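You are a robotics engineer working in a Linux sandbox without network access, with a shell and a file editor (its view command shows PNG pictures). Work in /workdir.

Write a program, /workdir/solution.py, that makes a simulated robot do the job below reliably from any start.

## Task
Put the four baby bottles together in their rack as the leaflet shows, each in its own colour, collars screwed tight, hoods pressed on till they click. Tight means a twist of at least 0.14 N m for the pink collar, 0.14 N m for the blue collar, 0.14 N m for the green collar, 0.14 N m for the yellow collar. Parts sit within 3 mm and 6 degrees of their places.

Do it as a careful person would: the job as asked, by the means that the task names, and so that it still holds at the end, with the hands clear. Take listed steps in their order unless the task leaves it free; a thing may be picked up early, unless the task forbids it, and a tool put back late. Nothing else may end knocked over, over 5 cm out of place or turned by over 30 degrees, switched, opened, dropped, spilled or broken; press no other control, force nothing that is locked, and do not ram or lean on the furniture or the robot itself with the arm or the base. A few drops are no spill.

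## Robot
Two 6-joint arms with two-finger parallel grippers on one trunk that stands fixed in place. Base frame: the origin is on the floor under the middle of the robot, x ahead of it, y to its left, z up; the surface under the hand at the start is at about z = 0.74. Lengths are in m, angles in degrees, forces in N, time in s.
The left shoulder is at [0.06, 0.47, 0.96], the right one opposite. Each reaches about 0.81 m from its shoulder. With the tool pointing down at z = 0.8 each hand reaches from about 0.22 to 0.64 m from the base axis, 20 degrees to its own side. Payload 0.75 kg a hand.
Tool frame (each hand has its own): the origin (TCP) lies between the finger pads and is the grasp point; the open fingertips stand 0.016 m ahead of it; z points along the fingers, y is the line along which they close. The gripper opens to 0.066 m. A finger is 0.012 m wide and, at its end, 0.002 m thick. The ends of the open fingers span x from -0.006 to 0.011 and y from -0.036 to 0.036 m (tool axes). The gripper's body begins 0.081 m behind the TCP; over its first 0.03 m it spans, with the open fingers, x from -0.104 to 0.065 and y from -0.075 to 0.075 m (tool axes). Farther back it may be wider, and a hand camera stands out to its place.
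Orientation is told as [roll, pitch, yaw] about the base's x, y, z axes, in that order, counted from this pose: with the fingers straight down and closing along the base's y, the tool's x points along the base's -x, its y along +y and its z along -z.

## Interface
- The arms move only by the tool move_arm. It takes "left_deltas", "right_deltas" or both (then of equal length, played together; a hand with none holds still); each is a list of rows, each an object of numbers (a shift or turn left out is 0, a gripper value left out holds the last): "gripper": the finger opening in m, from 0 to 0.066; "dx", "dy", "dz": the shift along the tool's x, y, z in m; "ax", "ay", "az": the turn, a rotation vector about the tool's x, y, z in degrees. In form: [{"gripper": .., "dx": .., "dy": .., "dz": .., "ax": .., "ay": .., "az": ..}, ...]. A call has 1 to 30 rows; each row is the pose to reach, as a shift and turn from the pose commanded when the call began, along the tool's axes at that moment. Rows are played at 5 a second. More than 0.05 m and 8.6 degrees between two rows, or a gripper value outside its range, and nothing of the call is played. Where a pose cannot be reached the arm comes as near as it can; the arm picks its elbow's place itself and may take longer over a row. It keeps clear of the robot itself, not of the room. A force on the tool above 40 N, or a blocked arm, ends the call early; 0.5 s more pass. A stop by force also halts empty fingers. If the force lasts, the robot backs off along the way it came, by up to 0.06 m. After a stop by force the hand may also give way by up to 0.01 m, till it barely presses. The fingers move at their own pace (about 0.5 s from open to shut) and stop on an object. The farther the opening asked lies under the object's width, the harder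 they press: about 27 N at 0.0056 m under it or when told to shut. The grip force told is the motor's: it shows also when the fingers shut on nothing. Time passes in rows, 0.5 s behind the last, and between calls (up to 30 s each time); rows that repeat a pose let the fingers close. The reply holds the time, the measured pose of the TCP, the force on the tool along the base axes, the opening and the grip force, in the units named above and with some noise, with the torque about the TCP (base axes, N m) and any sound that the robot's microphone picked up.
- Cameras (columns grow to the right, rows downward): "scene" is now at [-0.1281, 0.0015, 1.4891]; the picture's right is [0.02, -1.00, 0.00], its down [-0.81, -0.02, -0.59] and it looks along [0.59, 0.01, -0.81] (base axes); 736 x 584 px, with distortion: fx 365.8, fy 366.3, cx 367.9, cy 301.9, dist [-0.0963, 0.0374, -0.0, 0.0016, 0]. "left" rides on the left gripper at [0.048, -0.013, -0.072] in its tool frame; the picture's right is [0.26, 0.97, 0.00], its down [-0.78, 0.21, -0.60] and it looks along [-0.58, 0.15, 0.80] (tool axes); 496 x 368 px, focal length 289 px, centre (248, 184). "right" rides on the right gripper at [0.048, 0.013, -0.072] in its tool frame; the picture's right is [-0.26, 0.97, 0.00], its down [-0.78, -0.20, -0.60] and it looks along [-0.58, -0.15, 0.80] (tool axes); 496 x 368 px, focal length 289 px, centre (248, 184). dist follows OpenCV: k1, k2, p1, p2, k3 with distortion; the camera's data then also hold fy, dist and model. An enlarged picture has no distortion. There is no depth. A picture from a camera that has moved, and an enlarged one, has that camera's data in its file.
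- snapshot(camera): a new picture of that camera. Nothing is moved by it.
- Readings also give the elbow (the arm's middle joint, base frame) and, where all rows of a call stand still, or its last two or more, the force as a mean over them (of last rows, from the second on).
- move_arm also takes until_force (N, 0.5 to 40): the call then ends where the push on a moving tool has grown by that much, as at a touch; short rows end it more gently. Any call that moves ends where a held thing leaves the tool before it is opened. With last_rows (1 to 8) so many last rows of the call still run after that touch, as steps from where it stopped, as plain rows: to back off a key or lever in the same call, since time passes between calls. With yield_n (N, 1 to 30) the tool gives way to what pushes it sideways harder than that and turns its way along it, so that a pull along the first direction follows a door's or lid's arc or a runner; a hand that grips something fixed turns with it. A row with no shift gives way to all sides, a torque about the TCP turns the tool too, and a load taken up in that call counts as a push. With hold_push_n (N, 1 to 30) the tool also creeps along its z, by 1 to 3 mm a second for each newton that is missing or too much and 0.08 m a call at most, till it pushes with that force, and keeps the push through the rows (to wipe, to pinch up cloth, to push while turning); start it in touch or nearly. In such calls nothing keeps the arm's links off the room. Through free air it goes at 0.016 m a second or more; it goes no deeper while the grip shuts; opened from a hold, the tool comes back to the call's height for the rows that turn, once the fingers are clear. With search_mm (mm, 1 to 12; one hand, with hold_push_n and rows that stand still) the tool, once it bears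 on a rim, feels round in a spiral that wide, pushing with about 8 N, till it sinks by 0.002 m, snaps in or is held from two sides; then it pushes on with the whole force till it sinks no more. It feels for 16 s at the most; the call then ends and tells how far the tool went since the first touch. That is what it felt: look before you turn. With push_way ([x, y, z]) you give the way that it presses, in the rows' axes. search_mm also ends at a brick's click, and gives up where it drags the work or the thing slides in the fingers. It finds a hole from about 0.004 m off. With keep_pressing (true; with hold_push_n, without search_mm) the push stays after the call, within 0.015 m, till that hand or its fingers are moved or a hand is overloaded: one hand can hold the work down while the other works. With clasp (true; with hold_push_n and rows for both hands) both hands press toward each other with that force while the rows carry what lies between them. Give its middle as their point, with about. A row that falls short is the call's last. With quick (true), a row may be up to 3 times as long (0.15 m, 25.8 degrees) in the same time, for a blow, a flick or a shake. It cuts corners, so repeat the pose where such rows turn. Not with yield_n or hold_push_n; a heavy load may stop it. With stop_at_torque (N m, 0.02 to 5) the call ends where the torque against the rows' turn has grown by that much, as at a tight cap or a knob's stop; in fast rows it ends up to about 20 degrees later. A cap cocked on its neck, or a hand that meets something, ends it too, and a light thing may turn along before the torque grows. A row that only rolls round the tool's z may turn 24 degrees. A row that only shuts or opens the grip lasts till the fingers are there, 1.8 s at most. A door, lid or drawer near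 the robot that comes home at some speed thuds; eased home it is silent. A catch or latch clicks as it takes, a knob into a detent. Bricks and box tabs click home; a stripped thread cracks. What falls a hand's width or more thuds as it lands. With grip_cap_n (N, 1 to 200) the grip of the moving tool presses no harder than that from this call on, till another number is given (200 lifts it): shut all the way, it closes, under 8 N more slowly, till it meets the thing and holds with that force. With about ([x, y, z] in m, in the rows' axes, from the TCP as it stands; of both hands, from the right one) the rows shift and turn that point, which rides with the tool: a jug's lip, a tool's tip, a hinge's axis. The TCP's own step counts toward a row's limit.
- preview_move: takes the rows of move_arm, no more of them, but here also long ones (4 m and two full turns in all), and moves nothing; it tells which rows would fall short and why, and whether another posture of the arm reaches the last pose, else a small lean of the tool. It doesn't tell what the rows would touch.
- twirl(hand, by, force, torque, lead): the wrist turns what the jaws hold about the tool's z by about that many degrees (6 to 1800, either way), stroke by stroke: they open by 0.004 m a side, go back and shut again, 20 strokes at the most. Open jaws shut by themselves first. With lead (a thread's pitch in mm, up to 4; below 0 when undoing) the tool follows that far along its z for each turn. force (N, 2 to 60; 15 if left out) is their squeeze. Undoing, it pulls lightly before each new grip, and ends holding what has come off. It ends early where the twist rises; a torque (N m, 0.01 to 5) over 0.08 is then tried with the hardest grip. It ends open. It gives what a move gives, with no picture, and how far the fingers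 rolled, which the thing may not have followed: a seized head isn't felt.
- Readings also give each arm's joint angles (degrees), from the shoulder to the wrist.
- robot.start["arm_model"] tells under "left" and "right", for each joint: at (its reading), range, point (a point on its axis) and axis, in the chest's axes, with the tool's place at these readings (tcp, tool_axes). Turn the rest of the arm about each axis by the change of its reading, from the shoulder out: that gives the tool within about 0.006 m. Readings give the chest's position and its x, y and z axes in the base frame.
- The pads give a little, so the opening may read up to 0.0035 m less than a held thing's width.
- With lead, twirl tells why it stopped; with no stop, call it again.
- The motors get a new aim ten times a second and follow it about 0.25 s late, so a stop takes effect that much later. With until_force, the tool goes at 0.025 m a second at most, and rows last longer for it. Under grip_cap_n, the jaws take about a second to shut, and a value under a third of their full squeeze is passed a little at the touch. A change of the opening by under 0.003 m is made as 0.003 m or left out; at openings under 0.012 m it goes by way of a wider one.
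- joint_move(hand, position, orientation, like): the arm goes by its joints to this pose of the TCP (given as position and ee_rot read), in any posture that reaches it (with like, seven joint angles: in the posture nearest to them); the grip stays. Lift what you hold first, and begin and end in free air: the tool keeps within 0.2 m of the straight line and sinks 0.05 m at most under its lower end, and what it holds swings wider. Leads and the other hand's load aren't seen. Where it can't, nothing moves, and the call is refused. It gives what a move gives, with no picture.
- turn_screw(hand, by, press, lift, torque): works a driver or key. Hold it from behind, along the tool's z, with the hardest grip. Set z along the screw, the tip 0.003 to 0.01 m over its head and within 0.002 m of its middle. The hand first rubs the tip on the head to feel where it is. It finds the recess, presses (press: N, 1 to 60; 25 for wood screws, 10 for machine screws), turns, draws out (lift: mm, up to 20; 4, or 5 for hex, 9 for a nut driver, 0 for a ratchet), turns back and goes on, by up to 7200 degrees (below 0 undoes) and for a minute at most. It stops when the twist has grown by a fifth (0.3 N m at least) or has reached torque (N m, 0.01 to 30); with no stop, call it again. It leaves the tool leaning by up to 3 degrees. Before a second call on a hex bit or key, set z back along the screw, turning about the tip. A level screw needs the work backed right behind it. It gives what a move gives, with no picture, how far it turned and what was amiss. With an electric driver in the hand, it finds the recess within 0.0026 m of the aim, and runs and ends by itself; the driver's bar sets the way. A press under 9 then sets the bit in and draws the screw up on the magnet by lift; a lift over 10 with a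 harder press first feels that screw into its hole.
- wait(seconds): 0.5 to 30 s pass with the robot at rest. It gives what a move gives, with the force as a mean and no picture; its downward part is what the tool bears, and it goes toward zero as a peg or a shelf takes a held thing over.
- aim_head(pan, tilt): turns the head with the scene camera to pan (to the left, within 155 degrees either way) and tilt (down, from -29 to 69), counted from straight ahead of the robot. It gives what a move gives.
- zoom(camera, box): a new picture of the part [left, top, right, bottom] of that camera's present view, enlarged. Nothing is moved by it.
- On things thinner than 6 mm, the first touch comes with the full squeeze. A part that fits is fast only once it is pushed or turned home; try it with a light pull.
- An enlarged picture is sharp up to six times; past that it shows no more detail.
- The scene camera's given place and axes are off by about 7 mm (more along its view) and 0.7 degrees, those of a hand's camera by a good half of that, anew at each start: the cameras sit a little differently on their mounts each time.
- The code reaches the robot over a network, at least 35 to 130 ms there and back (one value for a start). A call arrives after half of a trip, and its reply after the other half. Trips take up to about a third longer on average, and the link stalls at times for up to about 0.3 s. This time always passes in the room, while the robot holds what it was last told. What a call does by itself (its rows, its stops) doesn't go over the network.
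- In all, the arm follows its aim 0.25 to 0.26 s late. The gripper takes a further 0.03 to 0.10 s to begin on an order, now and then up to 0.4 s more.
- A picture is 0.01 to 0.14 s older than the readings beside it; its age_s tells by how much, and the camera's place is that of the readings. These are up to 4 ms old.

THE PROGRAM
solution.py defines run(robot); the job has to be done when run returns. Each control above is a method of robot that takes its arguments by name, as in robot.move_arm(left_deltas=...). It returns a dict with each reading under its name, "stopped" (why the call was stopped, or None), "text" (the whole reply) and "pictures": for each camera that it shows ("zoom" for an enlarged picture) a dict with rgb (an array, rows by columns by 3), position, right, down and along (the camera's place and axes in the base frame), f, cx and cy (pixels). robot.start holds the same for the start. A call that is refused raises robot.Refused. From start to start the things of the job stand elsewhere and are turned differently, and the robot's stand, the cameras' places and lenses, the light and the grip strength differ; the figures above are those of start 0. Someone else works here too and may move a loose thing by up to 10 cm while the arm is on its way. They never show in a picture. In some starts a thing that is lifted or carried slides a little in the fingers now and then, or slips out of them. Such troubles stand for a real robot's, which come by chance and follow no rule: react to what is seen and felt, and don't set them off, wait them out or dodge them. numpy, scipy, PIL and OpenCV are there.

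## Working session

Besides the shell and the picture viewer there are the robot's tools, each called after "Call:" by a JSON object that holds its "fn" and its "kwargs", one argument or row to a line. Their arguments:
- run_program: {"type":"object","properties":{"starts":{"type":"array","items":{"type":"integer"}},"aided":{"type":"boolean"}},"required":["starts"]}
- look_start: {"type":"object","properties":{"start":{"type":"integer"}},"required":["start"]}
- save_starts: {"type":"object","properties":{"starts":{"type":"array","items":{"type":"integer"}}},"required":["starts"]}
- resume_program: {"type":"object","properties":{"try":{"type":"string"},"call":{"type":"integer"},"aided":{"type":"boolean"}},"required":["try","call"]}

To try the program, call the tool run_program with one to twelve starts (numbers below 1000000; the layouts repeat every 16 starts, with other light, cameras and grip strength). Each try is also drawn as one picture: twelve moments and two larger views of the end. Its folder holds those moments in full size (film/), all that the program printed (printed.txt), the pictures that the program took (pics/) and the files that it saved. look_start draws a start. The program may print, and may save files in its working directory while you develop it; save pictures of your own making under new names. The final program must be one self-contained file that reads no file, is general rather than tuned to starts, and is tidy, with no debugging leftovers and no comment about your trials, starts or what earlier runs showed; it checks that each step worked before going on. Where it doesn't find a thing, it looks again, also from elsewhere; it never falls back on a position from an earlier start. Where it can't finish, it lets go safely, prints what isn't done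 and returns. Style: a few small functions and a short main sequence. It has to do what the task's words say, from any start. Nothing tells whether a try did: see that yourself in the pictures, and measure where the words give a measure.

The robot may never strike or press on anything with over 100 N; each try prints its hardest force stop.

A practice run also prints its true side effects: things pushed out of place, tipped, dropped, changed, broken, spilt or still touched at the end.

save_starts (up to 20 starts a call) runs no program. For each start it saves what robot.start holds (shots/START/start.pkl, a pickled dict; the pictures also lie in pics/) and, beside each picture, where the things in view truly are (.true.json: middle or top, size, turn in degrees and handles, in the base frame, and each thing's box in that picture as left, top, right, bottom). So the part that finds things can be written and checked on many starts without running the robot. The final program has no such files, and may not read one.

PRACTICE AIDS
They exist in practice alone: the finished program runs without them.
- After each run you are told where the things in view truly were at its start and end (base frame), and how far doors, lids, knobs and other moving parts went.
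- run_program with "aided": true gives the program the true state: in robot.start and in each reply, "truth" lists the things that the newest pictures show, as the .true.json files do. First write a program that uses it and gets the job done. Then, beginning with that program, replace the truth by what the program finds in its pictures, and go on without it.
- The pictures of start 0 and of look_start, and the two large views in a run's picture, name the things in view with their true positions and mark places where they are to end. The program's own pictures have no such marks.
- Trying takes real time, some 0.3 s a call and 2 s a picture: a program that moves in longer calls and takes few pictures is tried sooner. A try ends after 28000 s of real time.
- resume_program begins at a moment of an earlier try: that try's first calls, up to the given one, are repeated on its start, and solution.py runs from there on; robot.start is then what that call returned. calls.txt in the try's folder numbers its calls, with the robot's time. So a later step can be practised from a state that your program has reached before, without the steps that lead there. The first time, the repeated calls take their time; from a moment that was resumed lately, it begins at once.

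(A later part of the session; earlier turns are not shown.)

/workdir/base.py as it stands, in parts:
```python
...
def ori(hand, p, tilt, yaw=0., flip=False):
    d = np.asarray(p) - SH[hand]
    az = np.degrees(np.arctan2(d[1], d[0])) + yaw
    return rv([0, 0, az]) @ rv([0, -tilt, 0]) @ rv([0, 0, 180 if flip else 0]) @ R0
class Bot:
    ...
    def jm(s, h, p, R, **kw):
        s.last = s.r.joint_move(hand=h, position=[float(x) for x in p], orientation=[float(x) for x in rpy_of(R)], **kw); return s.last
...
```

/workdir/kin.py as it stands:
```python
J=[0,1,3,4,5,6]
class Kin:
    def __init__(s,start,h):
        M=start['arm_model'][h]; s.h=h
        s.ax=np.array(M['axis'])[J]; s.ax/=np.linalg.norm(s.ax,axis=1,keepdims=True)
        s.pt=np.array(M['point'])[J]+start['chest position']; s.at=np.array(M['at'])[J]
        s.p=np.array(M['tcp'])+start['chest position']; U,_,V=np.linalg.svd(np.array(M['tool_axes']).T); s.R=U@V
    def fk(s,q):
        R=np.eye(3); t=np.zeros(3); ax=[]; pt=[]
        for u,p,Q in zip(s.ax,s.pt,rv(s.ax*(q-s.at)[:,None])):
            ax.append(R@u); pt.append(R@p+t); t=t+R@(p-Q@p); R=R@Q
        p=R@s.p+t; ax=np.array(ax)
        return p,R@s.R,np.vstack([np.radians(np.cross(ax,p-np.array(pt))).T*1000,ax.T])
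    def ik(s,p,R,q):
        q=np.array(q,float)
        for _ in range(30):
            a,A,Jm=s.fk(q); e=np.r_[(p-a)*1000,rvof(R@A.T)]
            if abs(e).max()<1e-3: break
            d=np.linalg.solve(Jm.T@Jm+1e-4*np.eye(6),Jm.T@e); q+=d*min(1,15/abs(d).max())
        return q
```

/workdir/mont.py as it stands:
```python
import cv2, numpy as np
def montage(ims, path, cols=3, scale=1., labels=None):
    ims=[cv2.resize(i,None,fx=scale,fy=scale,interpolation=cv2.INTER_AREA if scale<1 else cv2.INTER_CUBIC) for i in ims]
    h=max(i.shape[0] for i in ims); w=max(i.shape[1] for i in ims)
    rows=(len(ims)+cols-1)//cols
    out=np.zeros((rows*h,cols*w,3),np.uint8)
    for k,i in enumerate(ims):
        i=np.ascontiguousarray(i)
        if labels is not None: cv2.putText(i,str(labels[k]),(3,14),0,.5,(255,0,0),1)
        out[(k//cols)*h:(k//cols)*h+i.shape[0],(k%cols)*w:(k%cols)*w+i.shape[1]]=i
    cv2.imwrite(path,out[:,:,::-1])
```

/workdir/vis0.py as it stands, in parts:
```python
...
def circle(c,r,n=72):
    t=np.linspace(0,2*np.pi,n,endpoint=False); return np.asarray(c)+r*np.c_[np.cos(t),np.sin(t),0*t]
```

```bash
cd /workdir; ls -la --time-style=full-iso runs/00[56]*/solution.py runs/00[56]*/data.pkl; cat > plot.py <<'E'
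import cv2, numpy as np
def plot(series, w=500, h=220, title=''):
    im=np.full((h,w,3),255,np.uint8); lo=min(np.min(s) for s in series); hi=max(np.max(s) for s in series)+1e-9
    st=10**np.floor(np.log10(hi-lo)); st=st/2 if (hi-lo)/st<3 else st
    Y=lambda v:int(h-8-(v-lo)/(hi-lo)*(h-24))
    for g in np.arange(np.ceil(lo/st),hi/st)*st: cv2.line(im,(0,Y(g)),(w,Y(g)),(220,220,220)); cv2.putText(im,f'{g:.2g}',(0,Y(g)),0,.35,(0,0,0))
    for s,c in zip(series,[(255,0,0),(0,0,255),(0,150,0),(0,0,0)]):
        P=np.array([(25+i*(w-30)//len(s),Y(v)) for i,v in enumerate(s)]); cv2.polylines(im,[P],False,c,1,cv2.LINE_AA)
        for p in P: cv2.circle(im,tuple(p),1,c,-1)
    cv2.putText(im,title,(40,12),0,.45,(0,0,0)); return im
E
python3 -c "
import pickle,glob
from plot import *; from mont import *
D=pickle.load(open(sorted(glob.glob('runs/*start0/data.pkl'))[-1],'rb'))
ims=[]
for j in range(6):
  for h in ('left','right'):
    E=[d for d in D if d['h']==h]; c=np.array([d['cmd'][j] for d in E]); r=np.array([d['qi'][j] for d in E])
    ims.append(plot([np.clip(c-c[0],-2.2,2.2),np.clip(r-c[0],-2.2,2.2),c-r],w=750,title=f'{h} j{j} cmd red, read blue, diff green'))
montage(ims,'v/a.png',cols=2)
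"
```

```text
-rw-r--r-- 1 agent agent 107121 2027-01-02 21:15:04.641569911 +0000 runs/005_start0/data.pkl
-rw-r--r-- 1 agent agent   4484 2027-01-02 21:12:38.244542049 +0000 runs/005_start0/solution.py
-rw-r--r-- 1 agent agent 107121 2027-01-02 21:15:06.785570002 +0000 runs/005_start1/data.pkl
-rw-r--r-- 1 agent agent   4484 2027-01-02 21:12:40.651875641 +0000 runs/005_start1/solution.py
```

View /workdir/v/a.png

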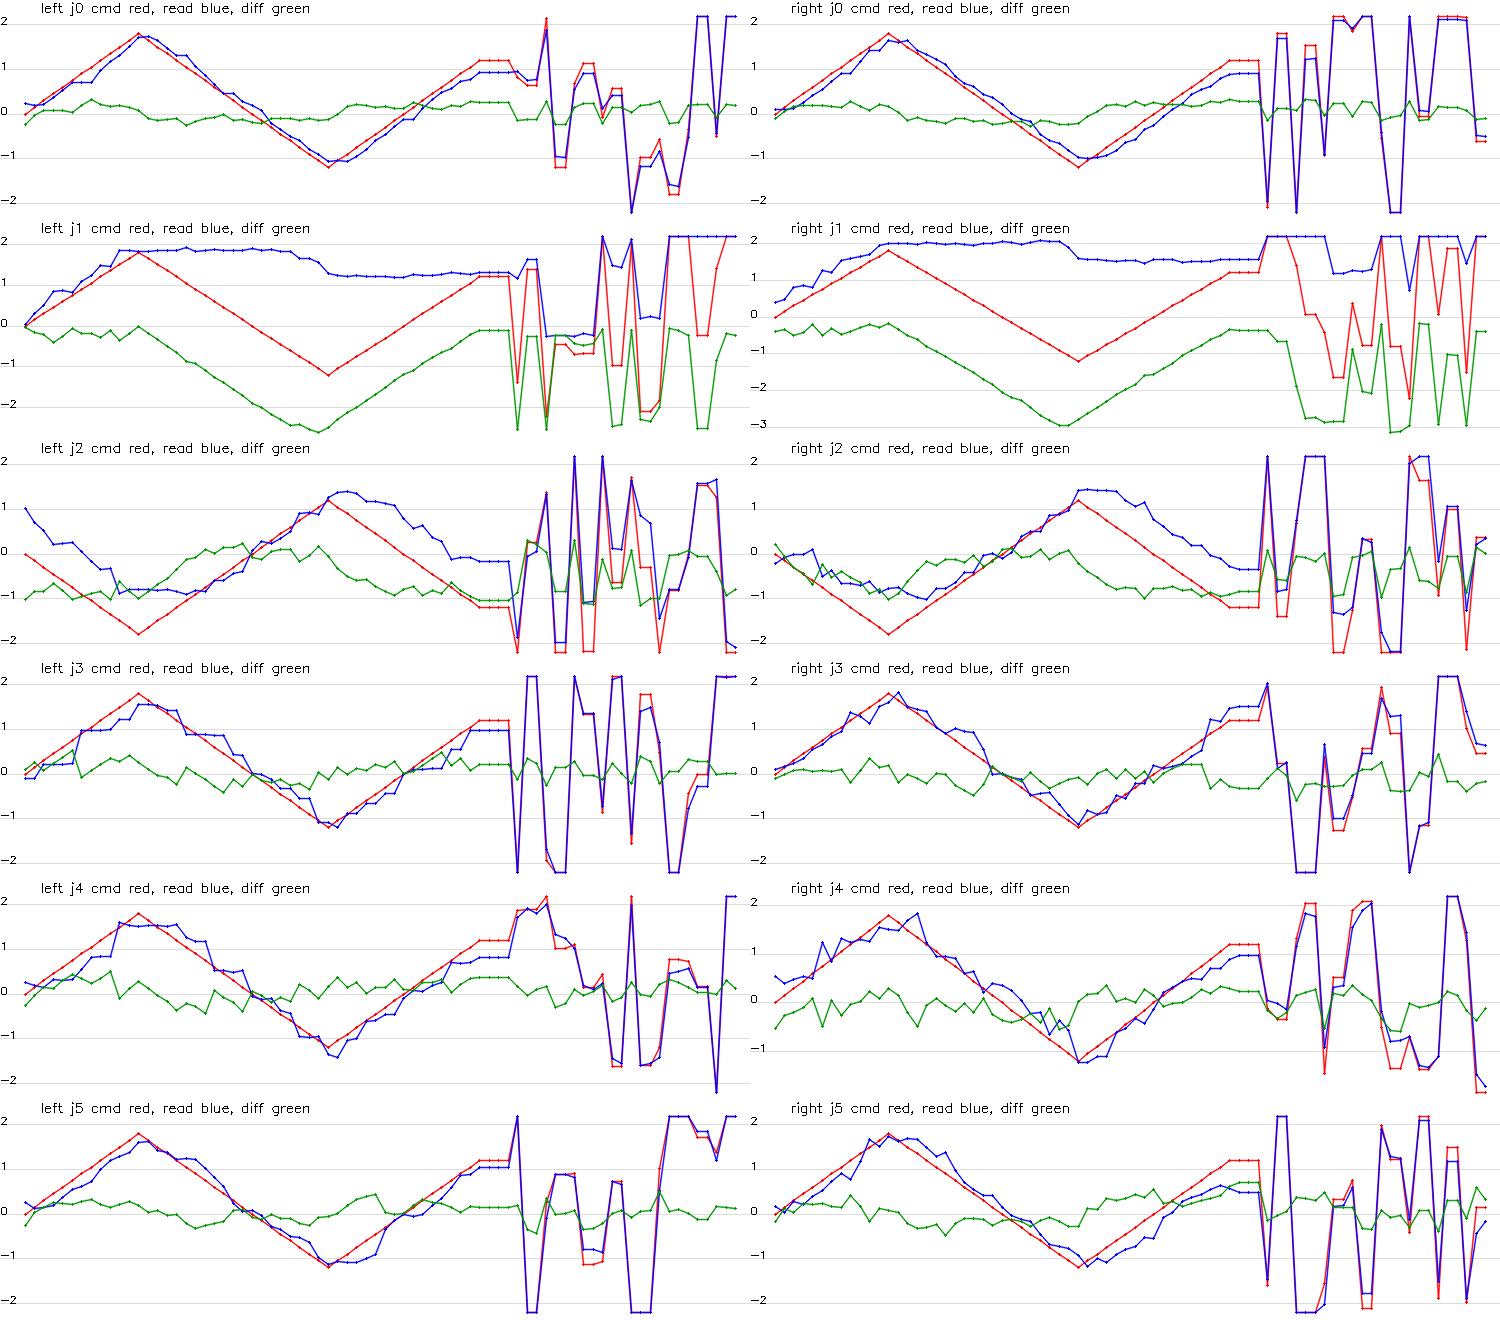

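```bash
cd /workdir; python3 -c "
import pickle,glob
import numpy as np
np.set_printoptions(precision=2,suppress=True,linewidth=160)
for f in sorted(glob.glob('runs/005*/data.pkl')):
  D=pickle.load(open(f,'rb'))
  for h in ('left','right'):
    E=[d for d in D if d['h']==h]; d=np.array([e['cmd']-e['qi'] for e in E])
    tau=np.array([np.degrees(e['J'][:3]).T@e['F'][:3]/1000+e['J'][3:].T@e['F'][3:] for e in E])
    print(f,h)
    q=np.array([e['qi'] for e in E]); dq=np.diff(q,axis=0)
    for j in range(6):
        A=np.c_[tau[:,j],np.ones(len(E))]; k=np.linalg.lstsq(A,d[:,j],rcond=None)[0]
        jump=np.array([e['tag']=='jump' for e in E[1:]]); ramp=np.array([e['tag']=='ramp' for e in E[1:]])
        f2=lambda m:'%.2f+-%.2f'%(d[1:][m,j].mean(),d[1:][m,j].std())
        print(' j',j,'deg/Nm,bias',k,'res %.2f'%(A@k-d[:,j]).std(),'tau rng',np.percentile(tau[:,j],[5,95]),'jump+',f2(jump&(dq[:,j]>.4)),'-',f2(jump&(dq[:,j]<-.4)),'ramp+',f2(ramp&(dq[:,j]>.1)),'-',f2(ramp&(dq[:,j]<-.1)))
" 2>/dev/null
```

```text
runs/005_start0/data.pkl left
 j 0 deg/Nm,bias [-0.14  0.05] res 0.17 tau rng [-0.37  0.43] jump+ 0.21+-0.04 - -0.14+-0.10 ramp+ 0.15+-0.06 - -0.12+-0.04
 j 1 deg/Nm,bias [-0.16 -0.97] res 0.90 tau rng [-0.99  1.53] jump+ -0.14+-0.07 - -2.45+-0.10 ramp+ -0.25+-0.09 - -2.10+-0.68
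 j 2 deg/Nm,bias [-0.22 -0.39] res 0.23 tau rng [-2.41  2.72] jump+ 0.08+-0.14 - -0.96+-0.13 ramp+ -0.05+-0.13 - -0.77+-0.11
 j 3 deg/Nm,bias [-0.66  0.06] res 0.19 tau rng [-0.23  0.17] jump+ 0.26+-0.12 - -0.09+-0.13 ramp+ 0.10+-0.11 - -0.04+-0.13
 j 4 deg/Nm,bias [0.04 0.07] res 0.21 tau rng [-1.62  1.61] jump+ 0.27+-0.06 - -0.09+-0.12 ramp+ 0.14+-0.13 - -0.01+-0.17
 j 5 deg/Nm,bias [-3.01  0.04] res 0.18 tau rng [-0.05  0.04] jump+ 0.16+-0.17 - -0.15+-0.19 ramp+ 0.16+-0.10 - -0.07+-0.12
runs/005_start0/data.pkl right
 j 0 deg/Nm,bias [-0.15  0.05] res 0.17 tau rng [-0.7   0.55] jump+ 0.23+-0.07 - -0.09+-0.08 ramp+ 0.18+-0.04 - -0.16+-0.05
 j 1 deg/Nm,bias [-0.46 -1.23] res 0.91 tau rng [-1.1   1.82] jump+ -0.29+-0.10 - -2.88+-0.09 ramp+ -0.67+-0.45 - -2.86+-0.08
 j 2 deg/Nm,bias [-0.2  -0.37] res 0.20 tau rng [-2.02  2.36] jump+ 0.02+-0.09 - -0.75+-0.22 ramp+ -0.16+-0.16 - -0.62+-0.28
 j 3 deg/Nm,bias [-0.27 -0.09] res 0.20 tau rng [-0.17  0.16] jump+ 0.06+-0.22 - -0.29+-0.22 ramp+ -0.05+-0.18 - -0.01+-0.16
 j 4 deg/Nm,bias [ 0.04 -0.05] res 0.25 tau rng [-1.46  1.43] jump+ 0.23+-0.07 - -0.32+-0.17 ramp+ -0.09+-0.26 - -0.13+-0.19
 j 5 deg/Nm,bias [-4.37  0.09] res 0.25 tau rng [-0.05  0.06] jump+ 0.23+-0.20 - -0.14+-0.24 ramp+ 0.19+-0.14 - -0.06+-0.18
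runs/005_start1/data.pkl left
 j 0 deg/Nm,bias [-0.15  0.02] res 0.14 tau rng [-0.43  0.35] jump+ 0.18+-0.06 - -0.21+-0.08 ramp+ 0.10+-0.06 - -0.06+-0.05
 j 1 deg/Nm,bias [-0.19 -1.05] res 0.95 tau rng [-1.32  1.63] jump+ -0.13+-0.09 - -2.55+-0.14 ramp+ -0.20+-0.09 - -2.56+-0.12
 j 2 deg/Nm,bias [-0.23 -0.33] res 0.22 tau rng [-2.37  2.79] jump+ 0.17+-0.17 - -0.96+-0.11 ramp+ -0.03+-0.21 - -0.66+-0.19
 j 3 deg/Nm,bias [-0.92  0.02] res 0.18 tau rng [-0.23  0.19] jump+ 0.19+-0.12 - -0.13+-0.13 ramp+ 0.09+-0.11 - -0.15+-0.13
 j 4 deg/Nm,bias [0.12 0.01] res 0.24 tau rng [-1.7   1.63] jump+ 0.25+-0.10 - -0.29+-0.10 ramp+ 0.18+-0.12 - -0.00+-0.18
 j 5 deg/Nm,bias [-3.34  0.06] res 0.18 tau rng [-0.05  0.06] jump+ 0.18+-0.09 - -0.26+-0.12 ramp+ 0.18+-0.10 - -0.04+-0.13
runs/005_start1/data.pkl right
 j 0 deg/Nm,bias [-0.1   0.06] res 0.15 tau rng [-0.58  0.52] jump+ 0.20+-0.06 - -0.13+-0.07 ramp+ 0.19+-0.05 - -0.08+-0.05
 j 1 deg/Nm,bias [-0.44 -1.29] res 0.94 tau rng [-1.1   1.63] jump+ -0.30+-0.04 - -2.86+-0.05 ramp+ -0.34+-0.11 - -2.79+-0.00
 j 2 deg/Nm,bias [-0.2  -0.36] res 0.23 tau rng [-2.07  2.32] jump+ 0.08+-0.27 - -0.70+-0.21 ramp+ -0.26+-0.36 - -0.68+-0.23
 j 3 deg/Nm,bias [-0.45 -0.05] res 0.23 tau rng [-0.13  0.12] jump+ 0.18+-0.19 - -0.11+-0.10 ramp+ -0.11+-0.13 - -0.02+-0.20
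 j 4 deg/Nm,bias [ 0.01 -0.07] res 0.21 tau rng [-1.52  1.49] jump+ 0.06+-0.28 - -0.15+-0.15 ramp+ 0.00+-0.14 - -0.10+-0.18
 j 5 deg/Nm,bias [-1.83  0.13] res 0.22 tau rng [-0.06  0.05] jump+ 0.16+-0.29 - -0.24+-0.12 ramp+ 0.17+-0.14 - 0.26+-0.17
```

```bash
cd /workdir
cat > exp.py <<'E'
def run(robot):
    b = Bot(robot); D=[]
    b.jm('left',[.22,.6,1.05],ori('left',[.22,.6,1.05],0)); b.jm('right',[.22,-.6,1.05],ori('right',[.22,-.6,1.05],0))
    r=robot.aim_head(pan=0,tilt=48); print(r['text'][-120:], list(r['pictures']))
    r=robot.snapshot(camera='scene'); p=r['pictures']['scene']; D.append((p,r.get('truth')))
    def px(P):
        q=(np.array(P)-p['position']); q=np.array([q@p['right'],q@p['down'],q@p['along']]); return q[:2]/q[2]*p['f']+[p['cx'],p['cy']]
    for y in (.33,0,-.36):
        u,v=px([.5,y,.77]); r=robot.zoom(camera='scene',box=[int(u-122),int(v-97),int(u+122),int(v+97)]); D.append((r['pictures']['zoom'],r.get('truth')))
    pickle.dump(D,open('data.pkl','wb'))
E
cat base.py kin.py exp.py > solution.py
```

```text
(no output)
```

Call:
{"fn": "run_program", "kwargs": {
  "starts": [1,4,5,6,8,9,10,11],
  "aided": true
}}

```text
start 1: the program ran to its end; ended at 7 s after 7 calls; force stops 0; side effects: none; picture: runs/006_start1/film.png
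truly, at the start (base frame, m): bottle rack middle [0.549, -0.005, 0.754], turned -88.0 degrees; pink feeding bottle middle [0.613, 0.166, 0.793], turned -121.0 degrees; vent tube middle [0.544, -0.376, 0.772], turned 6.0 degrees; teat middle [0.407, -0.323, 0.765], turned -90.0 degrees; blue feeding bottle middle [0.646, 0.417, 0.789], turned -76.0 degrees; vent tube middle [0.692, -0.234, 0.752], turned -142.0 degrees; teat middle [0.479, -0.24, 0.765], turned -90.0 degrees; green feeding bottle middle [0.577, 0.411, 0.789], turned 6.0 degrees; vent tube middle [0.623, -0.323, 0.782], turned -90.0 degrees; teat middle [0.492, -0.473, 0.761], turned 49.0 degrees; yellow feeding bottle middle [0.621, 0.259, 0.793], turned 14.0 degrees; vent tube middle [0.684, -0.299, 0.768], turned -103.0 degrees; teat middle [0.633, -0.478, 0.761], turned 3.0 degrees; pink collar middle [0.407, -0.406, 0.753], turned -90.0 degrees; pink hood middle [0.474, 0.415, 0.765], turned -12.0 degrees; blue collar middle [0.551, -0.24, 0.753], turned -90.0 degrees
truly, at the end (base frame, m): bottle rack middle [0.549, -0.005, 0.754], turned -88.0 degrees; pink feeding bottle middle [0.613, 0.166, 0.793], turned -121.0 degrees; vent tube middle [0.544, -0.376, 0.772], turned 6.0 degrees; teat middle [0.407, -0.323, 0.765], turned -90.0 degrees; blue feeding bottle middle [0.646, 0.417, 0.789], turned -76.0 degrees; vent tube middle [0.692, -0.234, 0.752], turned -142.0 degrees; teat middle [0.479, -0.24, 0.765], turned -90.0 degrees; green feeding bottle middle [0.577, 0.411, 0.789], turned 6.0 degrees; vent tube middle [0.623, -0.323, 0.782], turned -90.0 degrees; teat middle [0.492, -0.473, 0.761], turned 49.0 degrees; yellow feeding bottle middle [0.621, 0.259, 0.793], turned 14.0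 degrees; vent tube middle [0.684, -0.299, 0.768], turned -103.0 degrees; teat middle [0.633, -0.478, 0.761], turned 3.0 degrees; pink collar middle [0.407, -0.406, 0.753], turned -90.0 degrees; pink hood middle [0.474, 0.415, 0.765], turned -12.0 degrees; blue collar middle [0.551, -0.24, 0.753], turned -90.0 degrees
ion: [-0.0003, 0.0, 0.9599]
chest axes: [[1.0, 0.0, 0.0], [0.0, 1.0, 0.0], [0.0, 0.0, 1.0]]
head pan, tilt: [-0.1, 47.9] []

start 4: the program ran to its end; ended at 7 s after 7 calls; force stops 0; side effects: none; picture: runs/006_start4/film.png
truly, at the start (base frame, m): bottle rack middle [0.441, 0.097, 0.754], turned -87.0 degrees; pink feeding bottle middle [0.56, 0.272, 0.793], turned -120.0 degrees; vent tube middle [0.544, -0.352, 0.755], turned 173.0 degrees; teat middle [0.357, -0.223, 0.765], turned -90.0 degrees; blue feeding bottle middle [0.464, 0.396, 0.793], turned -75.0 degrees; vent tube middle [0.573, -0.14, 0.782], turned -90.0 degrees; teat middle [0.429, -0.14, 0.765], turned -90.0 degrees; green feeding bottle middle [0.56, 0.442, 0.793], turned -70.0 degrees; vent tube middle [0.591, -0.254, 0.772], turned 150.0 degrees; teat middle [0.44, -0.382, 0.761], turned 55.0 degrees; yellow feeding bottle middle [0.56, 0.357, 0.793], turned -45.0 degrees; vent tube middle [0.501, -0.223, 0.782], turned -90.0 degrees; teat middle [0.501, -0.306, 0.765], turned -90.0 degrees; pink collar middle [0.348, -0.324, 0.753], turned 171.0 degrees; pink hood middle [0.37, 0.442, 0.769], turned -90.0 degrees; blue collar middle [0.501, -0.14, 0.753], turned -90.0 degrees
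truly, at the end (base frame, m): bottle rack middle [0.441, 0.097, 0.754], turned -87.0 degrees; pink feeding bottle middle [0.56, 0.272, 0.793], turned -120.0 degrees; vent tube middle [0.544, -0.352, 0.755], turned 173.0 degrees; teat middle [0.357, -0.223, 0.765], turned -90.0 degrees; blue feeding bottle middle [0.464, 0.396, 0.793], turned -75.0 degrees; vent tube middle [0.573, -0.14, 0.782], turned -90.0 degrees; teat middle [0.429, -0.14, 0.765], turned -90.0 degrees; green feeding bottle middle [0.56, 0.442, 0.793], turned -70.0 degrees; vent tube middle [0.591, -0.254, 0.772], turned 150.0 degrees; teat middle [0.44, -0.382, 0.761], turned 55.0 degrees; yellow feeding bottle middle [0.56, 0.357, 0.793], turned -45.0 degrees; vent tube middle [0.501, -0.223, 0.782], turned -90.0 degrees; teat middle [0.501, -0.306, 0.765], turned -90.0 degrees; pink collar middle [0.348, -0.324, 0.753], turned 171.0 degrees; pink hood middle [0.37, 0.442, 0.769], turned -90.0 degrees; blue collar middle [0.501, -0.14, 0.753], turned -90.0 degrees
osition: [0.0001, 0.0, 0.96]
chest axes: [[1.0, 0.0, 0.0], [0.0, 1.0, 0.0], [0.0, 0.0, 1.0]]
head pan, tilt: [0.0, 48.1] []

start 5: the program ran to its end; ended at 6 s after 7 calls; force stops 0; side effects: none; picture: runs/006_start5/film.png
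truly, at the start (base frame, m): bottle rack middle [0.563, 0.028, 0.754], turned -91.0 degrees; pink feeding bottle middle [0.66, 0.222, 0.793], turned -120.0 degrees; vent tube middle [0.668, -0.352, 0.782], turned -93.0 degrees; teat middle [0.448, -0.242, 0.765], turned -50.0 degrees; blue feeding bottle middle [0.549, 0.349, 0.793], turned 170.0 degrees; vent tube middle [0.709, -0.224, 0.757], turned 132.0 degrees; teat middle [0.533, -0.179, 0.765], turned -93.0 degrees; green feeding bottle middle [0.686, 0.394, 0.793], turned 92.0 degrees; vent tube middle [0.71, -0.283, 0.756], turned -91.0 degrees; teat middle [0.524, -0.344, 0.765], turned -93.0 degrees; yellow feeding bottle middle [0.66, 0.307, 0.793], turned -45.0 degrees; vent tube middle [0.62, -0.3, 0.756], turned -91.0 degrees; teat middle [0.653, -0.432, 0.761], turned -48.0 degrees; pink collar middle [0.452, -0.34, 0.753], turned -93.0 degrees; pink hood middle [0.473, 0.406, 0.769], turned -104.0 degrees; blue collar middle [0.605, -0.183, 0.753], turned -93.0 degrees
truly, at the end (base frame, m): bottle rack middle [0.563, 0.028, 0.754], turned -91.0 degrees; pink feeding bottle middle [0.66, 0.222, 0.793], turned -120.0 degrees; vent tube middle [0.668, -0.352, 0.782], turned -93.0 degrees; teat middle [0.448, -0.242, 0.765], turned -50.0 degrees; blue feeding bottle middle [0.549, 0.349, 0.793], turned 170.0 degrees; vent tube middle [0.709, -0.224, 0.757], turned 132.0 degrees; teat middle [0.533, -0.179, 0.765], turned -93.0 degrees; green feeding bottle middle [0.686, 0.394, 0.793], turned 92.0 degrees; vent tube middle [0.71, -0.283, 0.756], turned -91.0 degrees; teat middle [0.524, -0.344, 0.765], turned -93.0 degrees; yellow feeding bottle middle [0.66, 0.307, 0.793], turned -45.0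 degrees; vent tube middle [0.62, -0.3, 0.756], turned -91.0 degrees; teat middle [0.653, -0.432, 0.761], turned -48.0 degrees; pink collar middle [0.452, -0.34, 0.753], turned -93.0 degrees; pink hood middle [0.473, 0.406, 0.769], turned -104.0 degrees; blue collar middle [0.605, -0.183, 0.753], turned -93.0 degrees
: [0.0001, -0.0001, 0.9599]
chest axes: [[1.0, 0.0, 0.0], [0.0, 1.0, 0.0], [0.0, 0.0, 1.0]]
head pan, tilt: [-0.1, 48.0] []

start 6: the program ran to its end; ended at 7 s after 7 calls; force stops 0; side effects: none; picture: runs/006_start6/film.png
truly, at the start (base frame, m): bottle rack middle [0.496, 0.051, 0.754], turned -94.0 degrees; pink feeding bottle middle [0.56, 0.222, 0.793], turned -120.0 degrees; vent tube middle [0.512, -0.339, 0.772], turned -76.0 degrees; teat middle [0.351, -0.269, 0.765], turned -92.0 degrees; blue feeding bottle middle [0.465, 0.392, 0.793], turned -95.0 degrees; vent tube middle [0.626, -0.295, 0.768], turned -101.0 degrees; teat middle [0.425, -0.188, 0.765], turned -92.0 degrees; green feeding bottle middle [0.59, 0.465, 0.789], turned 150.0 degrees; vent tube middle [0.567, -0.275, 0.782], turned -92.0 degrees; teat middle [0.42, -0.354, 0.765], turned -92.0 degrees; yellow feeding bottle middle [0.363, 0.319, 0.793], turned -97.0 degrees; vent tube middle [0.495, -0.273, 0.782], turned -92.0 degrees; teat middle [0.52, -0.452, 0.761], turned -99.0 degrees; pink collar middle [0.348, -0.352, 0.753], turned -92.0 degrees; pink hood middle [0.37, 0.392, 0.769], turned -90.0 degrees; blue collar middle [0.497, -0.19, 0.753], turned -92.0 degrees
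truly, at the end (base frame, m): bottle rack middle [0.496, 0.051, 0.754], turned -94.0 degrees; pink feeding bottle middle [0.56, 0.222, 0.793], turned -120.0 degrees; vent tube middle [0.512, -0.339, 0.772], turned -76.0 degrees; teat middle [0.351, -0.269, 0.765], turned -92.0 degrees; blue feeding bottle middle [0.465, 0.392, 0.793], turned -95.0 degrees; vent tube middle [0.626, -0.295, 0.768], turned -101.0 degrees; teat middle [0.425, -0.188, 0.765], turned -92.0 degrees; green feeding bottle middle [0.59, 0.465, 0.789], turned 150.0 degrees; vent tube middle [0.567, -0.275, 0.782], turned -92.0 degrees; teat middle [0.42, -0.354, 0.765], turned -92.0 degrees; yellow feeding bottle middle [0.363, 0.319, 0.793], turned -97.0 degrees; vent tube middle [0.495, -0.273, 0.782], turned -92.0 degrees; teat middle [0.52, -0.452, 0.761], turned -99.0 degrees; pink collar middle [0.348, -0.352, 0.753], turned -92.0 degrees; pink hood middle [0.37, 0.392, 0.769], turned -90.0 degrees; blue collar middle [0.497, -0.19, 0.753], turned -92.0 degrees
: [-0.0001, -0.0001, 0.9601]
chest axes: [[1.0, 0.0, 0.0], [0.0, 1.0, 0.0], [0.0, 0.0, 1.0]]
head pan, tilt: [0.1, 48.1] []

start 8: the program ran to its end; ended at 6 s after 7 calls; force stops 0; side effects: none; picture: runs/006_start8/film.png
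truly, at the start (base frame, m): bottle rack middle [0.497, 0.114, 0.754], turned -98.0 degrees; pink feeding bottle middle [0.56, 0.272, 0.793], turned -120.0 degrees; vent tube middle [0.466, -0.375, 0.768], turned 154.0 degrees; teat middle [0.342, -0.243, 0.765], turned 107.0 degrees; blue feeding bottle middle [0.465, 0.442, 0.793], turned -95.0 degrees; vent tube middle [0.588, -0.16, 0.756], turned -61.0 degrees; teat middle [0.431, -0.137, 0.765], turned -89.0 degrees; green feeding bottle middle [0.56, 0.442, 0.793], turned -70.0 degrees; vent tube middle [0.574, -0.249, 0.756], turned 131.0 degrees; teat middle [0.435, -0.303, 0.765], turned -89.0 degrees; yellow feeding bottle middle [0.56, 0.357, 0.793], turned -45.0 degrees; vent tube middle [0.505, -0.218, 0.782], turned -89.0 degrees; teat middle [0.565, -0.388, 0.761], turned 10.0 degrees; pink collar middle [0.371, -0.387, 0.749], turned 122.0 degrees; pink hood middle [0.37, 0.442, 0.769], turned -90.0 degrees; blue collar middle [0.503, -0.135, 0.753], turned -89.0 degrees
truly, at the end (base frame, m): bottle rack middle [0.497, 0.114, 0.754], turned -98.0 degrees; pink feeding bottle middle [0.56, 0.272, 0.793], turned -120.0 degrees; vent tube middle [0.466, -0.375, 0.768], turned 154.0 degrees; teat middle [0.342, -0.243, 0.765], turned 107.0 degrees; blue feeding bottle middle [0.465, 0.442, 0.793], turned -95.0 degrees; vent tube middle [0.588, -0.16, 0.756], turned -61.0 degrees; teat middle [0.431, -0.137, 0.765], turned -89.0 degrees; green feeding bottle middle [0.56, 0.442, 0.793], turned -70.0 degrees; vent tube middle [0.574, -0.249, 0.756], turned 131.0 degrees; teat middle [0.435, -0.303, 0.765], turned -89.0 degrees; yellow feeding bottle middle [0.56, 0.357, 0.793], turned -45.0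 degrees; vent tube middle [0.505, -0.218, 0.782], turned -89.0 degrees; teat middle [0.565, -0.388, 0.761], turned 10.0 degrees; pink collar middle [0.371, -0.387, 0.749], turned 122.0 degrees; pink hood middle [0.37, 0.442, 0.769], turned -90.0 degrees; blue collar middle [0.503, -0.135, 0.753], turned -89.0 degrees
ion: [-0.0002, 0.0001, 0.96]
chest axes: [[1.0, 0.0, 0.0], [0.0, 1.0, 0.0], [0.0, 0.0, 1.0]]
head pan, tilt: [0.1, 48.0] []

start 9: the program ran to its end; ended at 6 s after 7 calls; force stops 0; side effects: none; picture: runs/006_start9/film.png
truly, at the start (base frame, m): bottle rack middle [0.443, -0.042, 0.754], turned -101.0 degrees; pink feeding bottle middle [0.56, 0.122, 0.793], turned -120.0 degrees; vent tube middle [0.497, -0.432, 0.772], turned 87.0 degrees; teat middle [0.357, -0.373, 0.765], turned -90.0 degrees; blue feeding bottle middle [0.452, 0.308, 0.793], turned 141.0 degrees; vent tube middle [0.573, -0.29, 0.782], turned -90.0 degrees; teat middle [0.429, -0.29, 0.765], turned -90.0 degrees; green feeding bottle middle [0.584, 0.307, 0.793], turned -116.0 degrees; vent tube middle [0.538, -0.385, 0.756], turned 169.0 degrees; teat middle [0.585, -0.524, 0.761], turned -106.0 degrees; yellow feeding bottle middle [0.445, 0.212, 0.793], turned 6.0 degrees; vent tube middle [0.501, -0.373, 0.782], turned -90.0 degrees; teat middle [0.449, -0.535, 0.761], turned -140.0 degrees; pink collar middle [0.357, -0.456, 0.753], turned -90.0 degrees; pink hood middle [0.349, 0.303, 0.769], turned 179.0 degrees; blue collar middle [0.501, -0.29, 0.753], turned -90.0 degrees
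truly, at the end (base frame, m): bottle rack middle [0.443, -0.042, 0.754], turned -101.0 degrees; pink feeding bottle middle [0.56, 0.122, 0.793], turned -120.0 degrees; vent tube middle [0.497, -0.432, 0.772], turned 87.0 degrees; teat middle [0.357, -0.373, 0.765], turned -90.0 degrees; blue feeding bottle middle [0.452, 0.308, 0.793], turned 141.0 degrees; vent tube middle [0.573, -0.29, 0.782], turned -90.0 degrees; teat middle [0.429, -0.29, 0.765], turned -90.0 degrees; green feeding bottle middle [0.584, 0.307, 0.793], turned -116.0 degrees; vent tube middle [0.538, -0.385, 0.756], turned 169.0 degrees; teat middle [0.585, -0.524, 0.761], turned -106.0 degrees; yellow feeding bottle middle [0.445, 0.212, 0.793], turned 6.0 degrees; vent tube middle [0.501, -0.373, 0.782], turned -90.0 degrees; teat middle [0.449, -0.535, 0.761], turned -140.0 degrees; pink collar middle [0.357, -0.456, 0.753], turned -90.0 degrees; pink hood middle [0.349, 0.303, 0.769], turned 179.0 degrees; blue collar middle [0.501, -0.29, 0.753], turned -90.0 degrees
ition: [-0.0001, -0.0, 0.96]
chest axes: [[1.0, 0.0, 0.0], [0.0, 1.0, 0.0], [0.0, 0.0, 1.0]]
head pan, tilt: [0.1, 47.9] []

start 10: the program ran to its end; ended at 7 s after 7 calls; force stops 0; side effects: none; picture: runs/006_start10/film.png
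truly, at the start (base frame, m): bottle rack middle [0.482, -0.039, 0.754], turned 79.0 degrees; pink feeding bottle middle [0.61, 0.122, 0.793], turned -120.0 degrees; vent tube middle [0.634, -0.52, 0.768], turned -153.0 degrees; teat middle [0.407, -0.373, 0.765], turned -90.0 degrees; blue feeding bottle middle [0.515, 0.292, 0.793], turned -95.0 degrees; vent tube middle [0.623, -0.29, 0.782], turned -90.0 degrees; teat middle [0.479, -0.29, 0.765], turned -90.0 degrees; green feeding bottle middle [0.61, 0.292, 0.793], turned -70.0 degrees; vent tube middle [0.623, -0.373, 0.782], turned -90.0 degrees; teat middle [0.412, -0.576, 0.761], turned -13.0 degrees; yellow feeding bottle middle [0.58, 0.203, 0.793], turned 17.0 degrees; vent tube middle [0.551, -0.373, 0.782], turned -90.0 degrees; teat middle [0.551, -0.456, 0.765], turned -90.0 degrees; pink collar middle [0.407, -0.456, 0.753], turned -90.0 degrees; pink hood middle [0.412, 0.307, 0.769], turned 107.0 degrees; blue collar middle [0.551, -0.29, 0.753], turned -90.0 degrees
truly, at the end (base frame, m): bottle rack middle [0.482, -0.039, 0.754], turned 79.0 degrees; pink feeding bottle middle [0.61, 0.122, 0.793], turned -120.0 degrees; vent tube middle [0.634, -0.52, 0.768], turned -153.0 degrees; teat middle [0.407, -0.373, 0.765], turned -90.0 degrees; blue feeding bottle middle [0.515, 0.292, 0.793], turned -95.0 degrees; vent tube middle [0.623, -0.29, 0.782], turned -90.0 degrees; teat middle [0.479, -0.29, 0.765], turned -90.0 degrees; green feeding bottle middle [0.61, 0.292, 0.793], turned -70.0 degrees; vent tube middle [0.623, -0.373, 0.782], turned -90.0 degrees; teat middle [0.412, -0.576, 0.761], turned -13.0 degrees; yellow feeding bottle middle [0.58, 0.203, 0.793], turned 17.0 degrees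; vent tube middle [0.551, -0.373, 0.782], turned -90.0 degrees; teat middle [0.551, -0.456, 0.765], turned -90.0 degrees; pink collar middle [0.407, -0.456, 0.753], turned -90.0 degrees; pink hood middle [0.412, 0.307, 0.769], turned 107.0 degrees; blue collar middle [0.551, -0.29, 0.753], turned -90.0 degrees
on: [-0.0001, -0.0001, 0.96]
chest axes: [[1.0, 0.0, 0.0], [0.0, 1.0, 0.0], [0.0, 0.0, 1.0]]
head pan, tilt: [0.0, 48.1] []

start 11: the program ran to its end; ended at 7 s after 7 calls; force stops 0; side effects: none; picture: runs/006_start11/film.png
truly, at the start (base frame, m): bottle rack middle [0.583, 0.099, 0.754], turned -72.0 degrees; pink feeding bottle middle [0.66, 0.272, 0.793], turned -120.0 degrees; vent tube middle [0.651, -0.37, 0.768], turned 111.0 degrees; teat middle [0.459, -0.22, 0.765], turned -91.0 degrees; blue feeding bottle middle [0.565, 0.407, 0.793], turned 29.0 degrees; vent tube middle [0.676, -0.14, 0.782], turned -91.0 degrees; teat middle [0.532, -0.138, 0.765], turned -91.0 degrees; green feeding bottle middle [0.66, 0.442, 0.793], turned -70.0 degrees; vent tube middle [0.675, -0.223, 0.782], turned -91.0 degrees; teat middle [0.539, -0.328, 0.765], turned 121.0 degrees; yellow feeding bottle middle [0.66, 0.357, 0.793], turned -45.0 degrees; vent tube middle [0.613, -0.26, 0.756], turned -7.0 degrees; teat middle [0.546, -0.406, 0.761], turned 114.0 degrees; pink collar middle [0.458, -0.303, 0.753], turned -91.0 degrees; pink hood middle [0.458, 0.458, 0.769], turned 82.0 degrees; blue collar middle [0.604, -0.139, 0.753], turned -91.0 degrees
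truly, at the end (base frame, m): bottle rack middle [0.583, 0.099, 0.754], turned -72.0 degrees; pink feeding bottle middle [0.66, 0.272, 0.793], turned -120.0 degrees; vent tube middle [0.651, -0.37, 0.768], turned 111.0 degrees; teat middle [0.459, -0.22, 0.765], turned -91.0 degrees; blue feeding bottle middle [0.565, 0.407, 0.793], turned 29.0 degrees; vent tube middle [0.676, -0.14, 0.782], turned -91.0 degrees; teat middle [0.532, -0.138, 0.765], turned -91.0 degrees; green feeding bottle middle [0.66, 0.442, 0.793], turned -70.0 degrees; vent tube middle [0.675, -0.223, 0.782], turned -91.0 degrees; teat middle [0.539, -0.328, 0.765], turned 121.0 degrees; yellow feeding bottle middle [0.66, 0.357, 0.793], turned -45.0 degrees; vent tube middle [0.613, -0.26, 0.756], turned -7.0 degrees; teat middle [0.546, -0.406, 0.761], turned 114.0 degrees; pink collar middle [0.458, -0.303, 0.753], turned -91.0 degrees; pink hood middle [0.458, 0.458, 0.769], turned 82.0 degrees; blue collar middle [0.604, -0.139, 0.753], turned -91.0 degrees
n: [0.0001, -0.0001, 0.9601]
chest axes: [[1.0, 0.0, 0.0], [0.0, 1.0, 0.0], [0.0, 0.0, 1.0]]
head pan, tilt: [0.0, 48.1] []
```

```bash
cd /workdir; ls -la --time-style=full-iso runs/006*/solution.py runs/006*/data.pkl | awk '{print $7,$9}' | sort | cut -c1-8,19-; python3 -c "
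import pickle,glob
from mont import *
ims=[]
for s in (5,6,10):
    D=pickle.load(open(f'runs/006_start{s}/data.pkl','rb')); ims+=[d[0]['rgb'] for d in D[1:]]; print(D[0][0]['position'],D[1][0]['f'])
montage(ims,'v/a.png',cols=3,scale=.72)
"
```

```text
21:17:36 runs/006_start1/solution.py
21:17:37 runs/006_start10/solution.py
21:17:37 runs/006_start5/solution.py
21:17:37 runs/006_start11/solution.py
21:17:48 runs/006_start5/data.pkl
21:17:50 runs/006_start10/data.pkl
21:17:50 runs/006_start1/data.pkl
21:17:50 runs/006_start11/data.pkl
21:18:03 runs/006_start8/solution.py
21:18:05 runs/006_start6/solution.py
21:18:05 runs/006_start9/solution.py
21:18:05 runs/006_start4/solution.py
21:18:14 runs/006_start8/data.pkl
21:18:16 runs/006_start9/data.pkl
21:18:16 runs/006_start6/data.pkl
21:18:17 runs/006_start4/data.pkl
[-1.1880e-01 -2.0000e-04  1.4945e+00] 933.0
[-1.2280e-01  2.0000e-04  1.4986e+00] 1078.2
[-0.1228  0.      1.4987] 963.6
```

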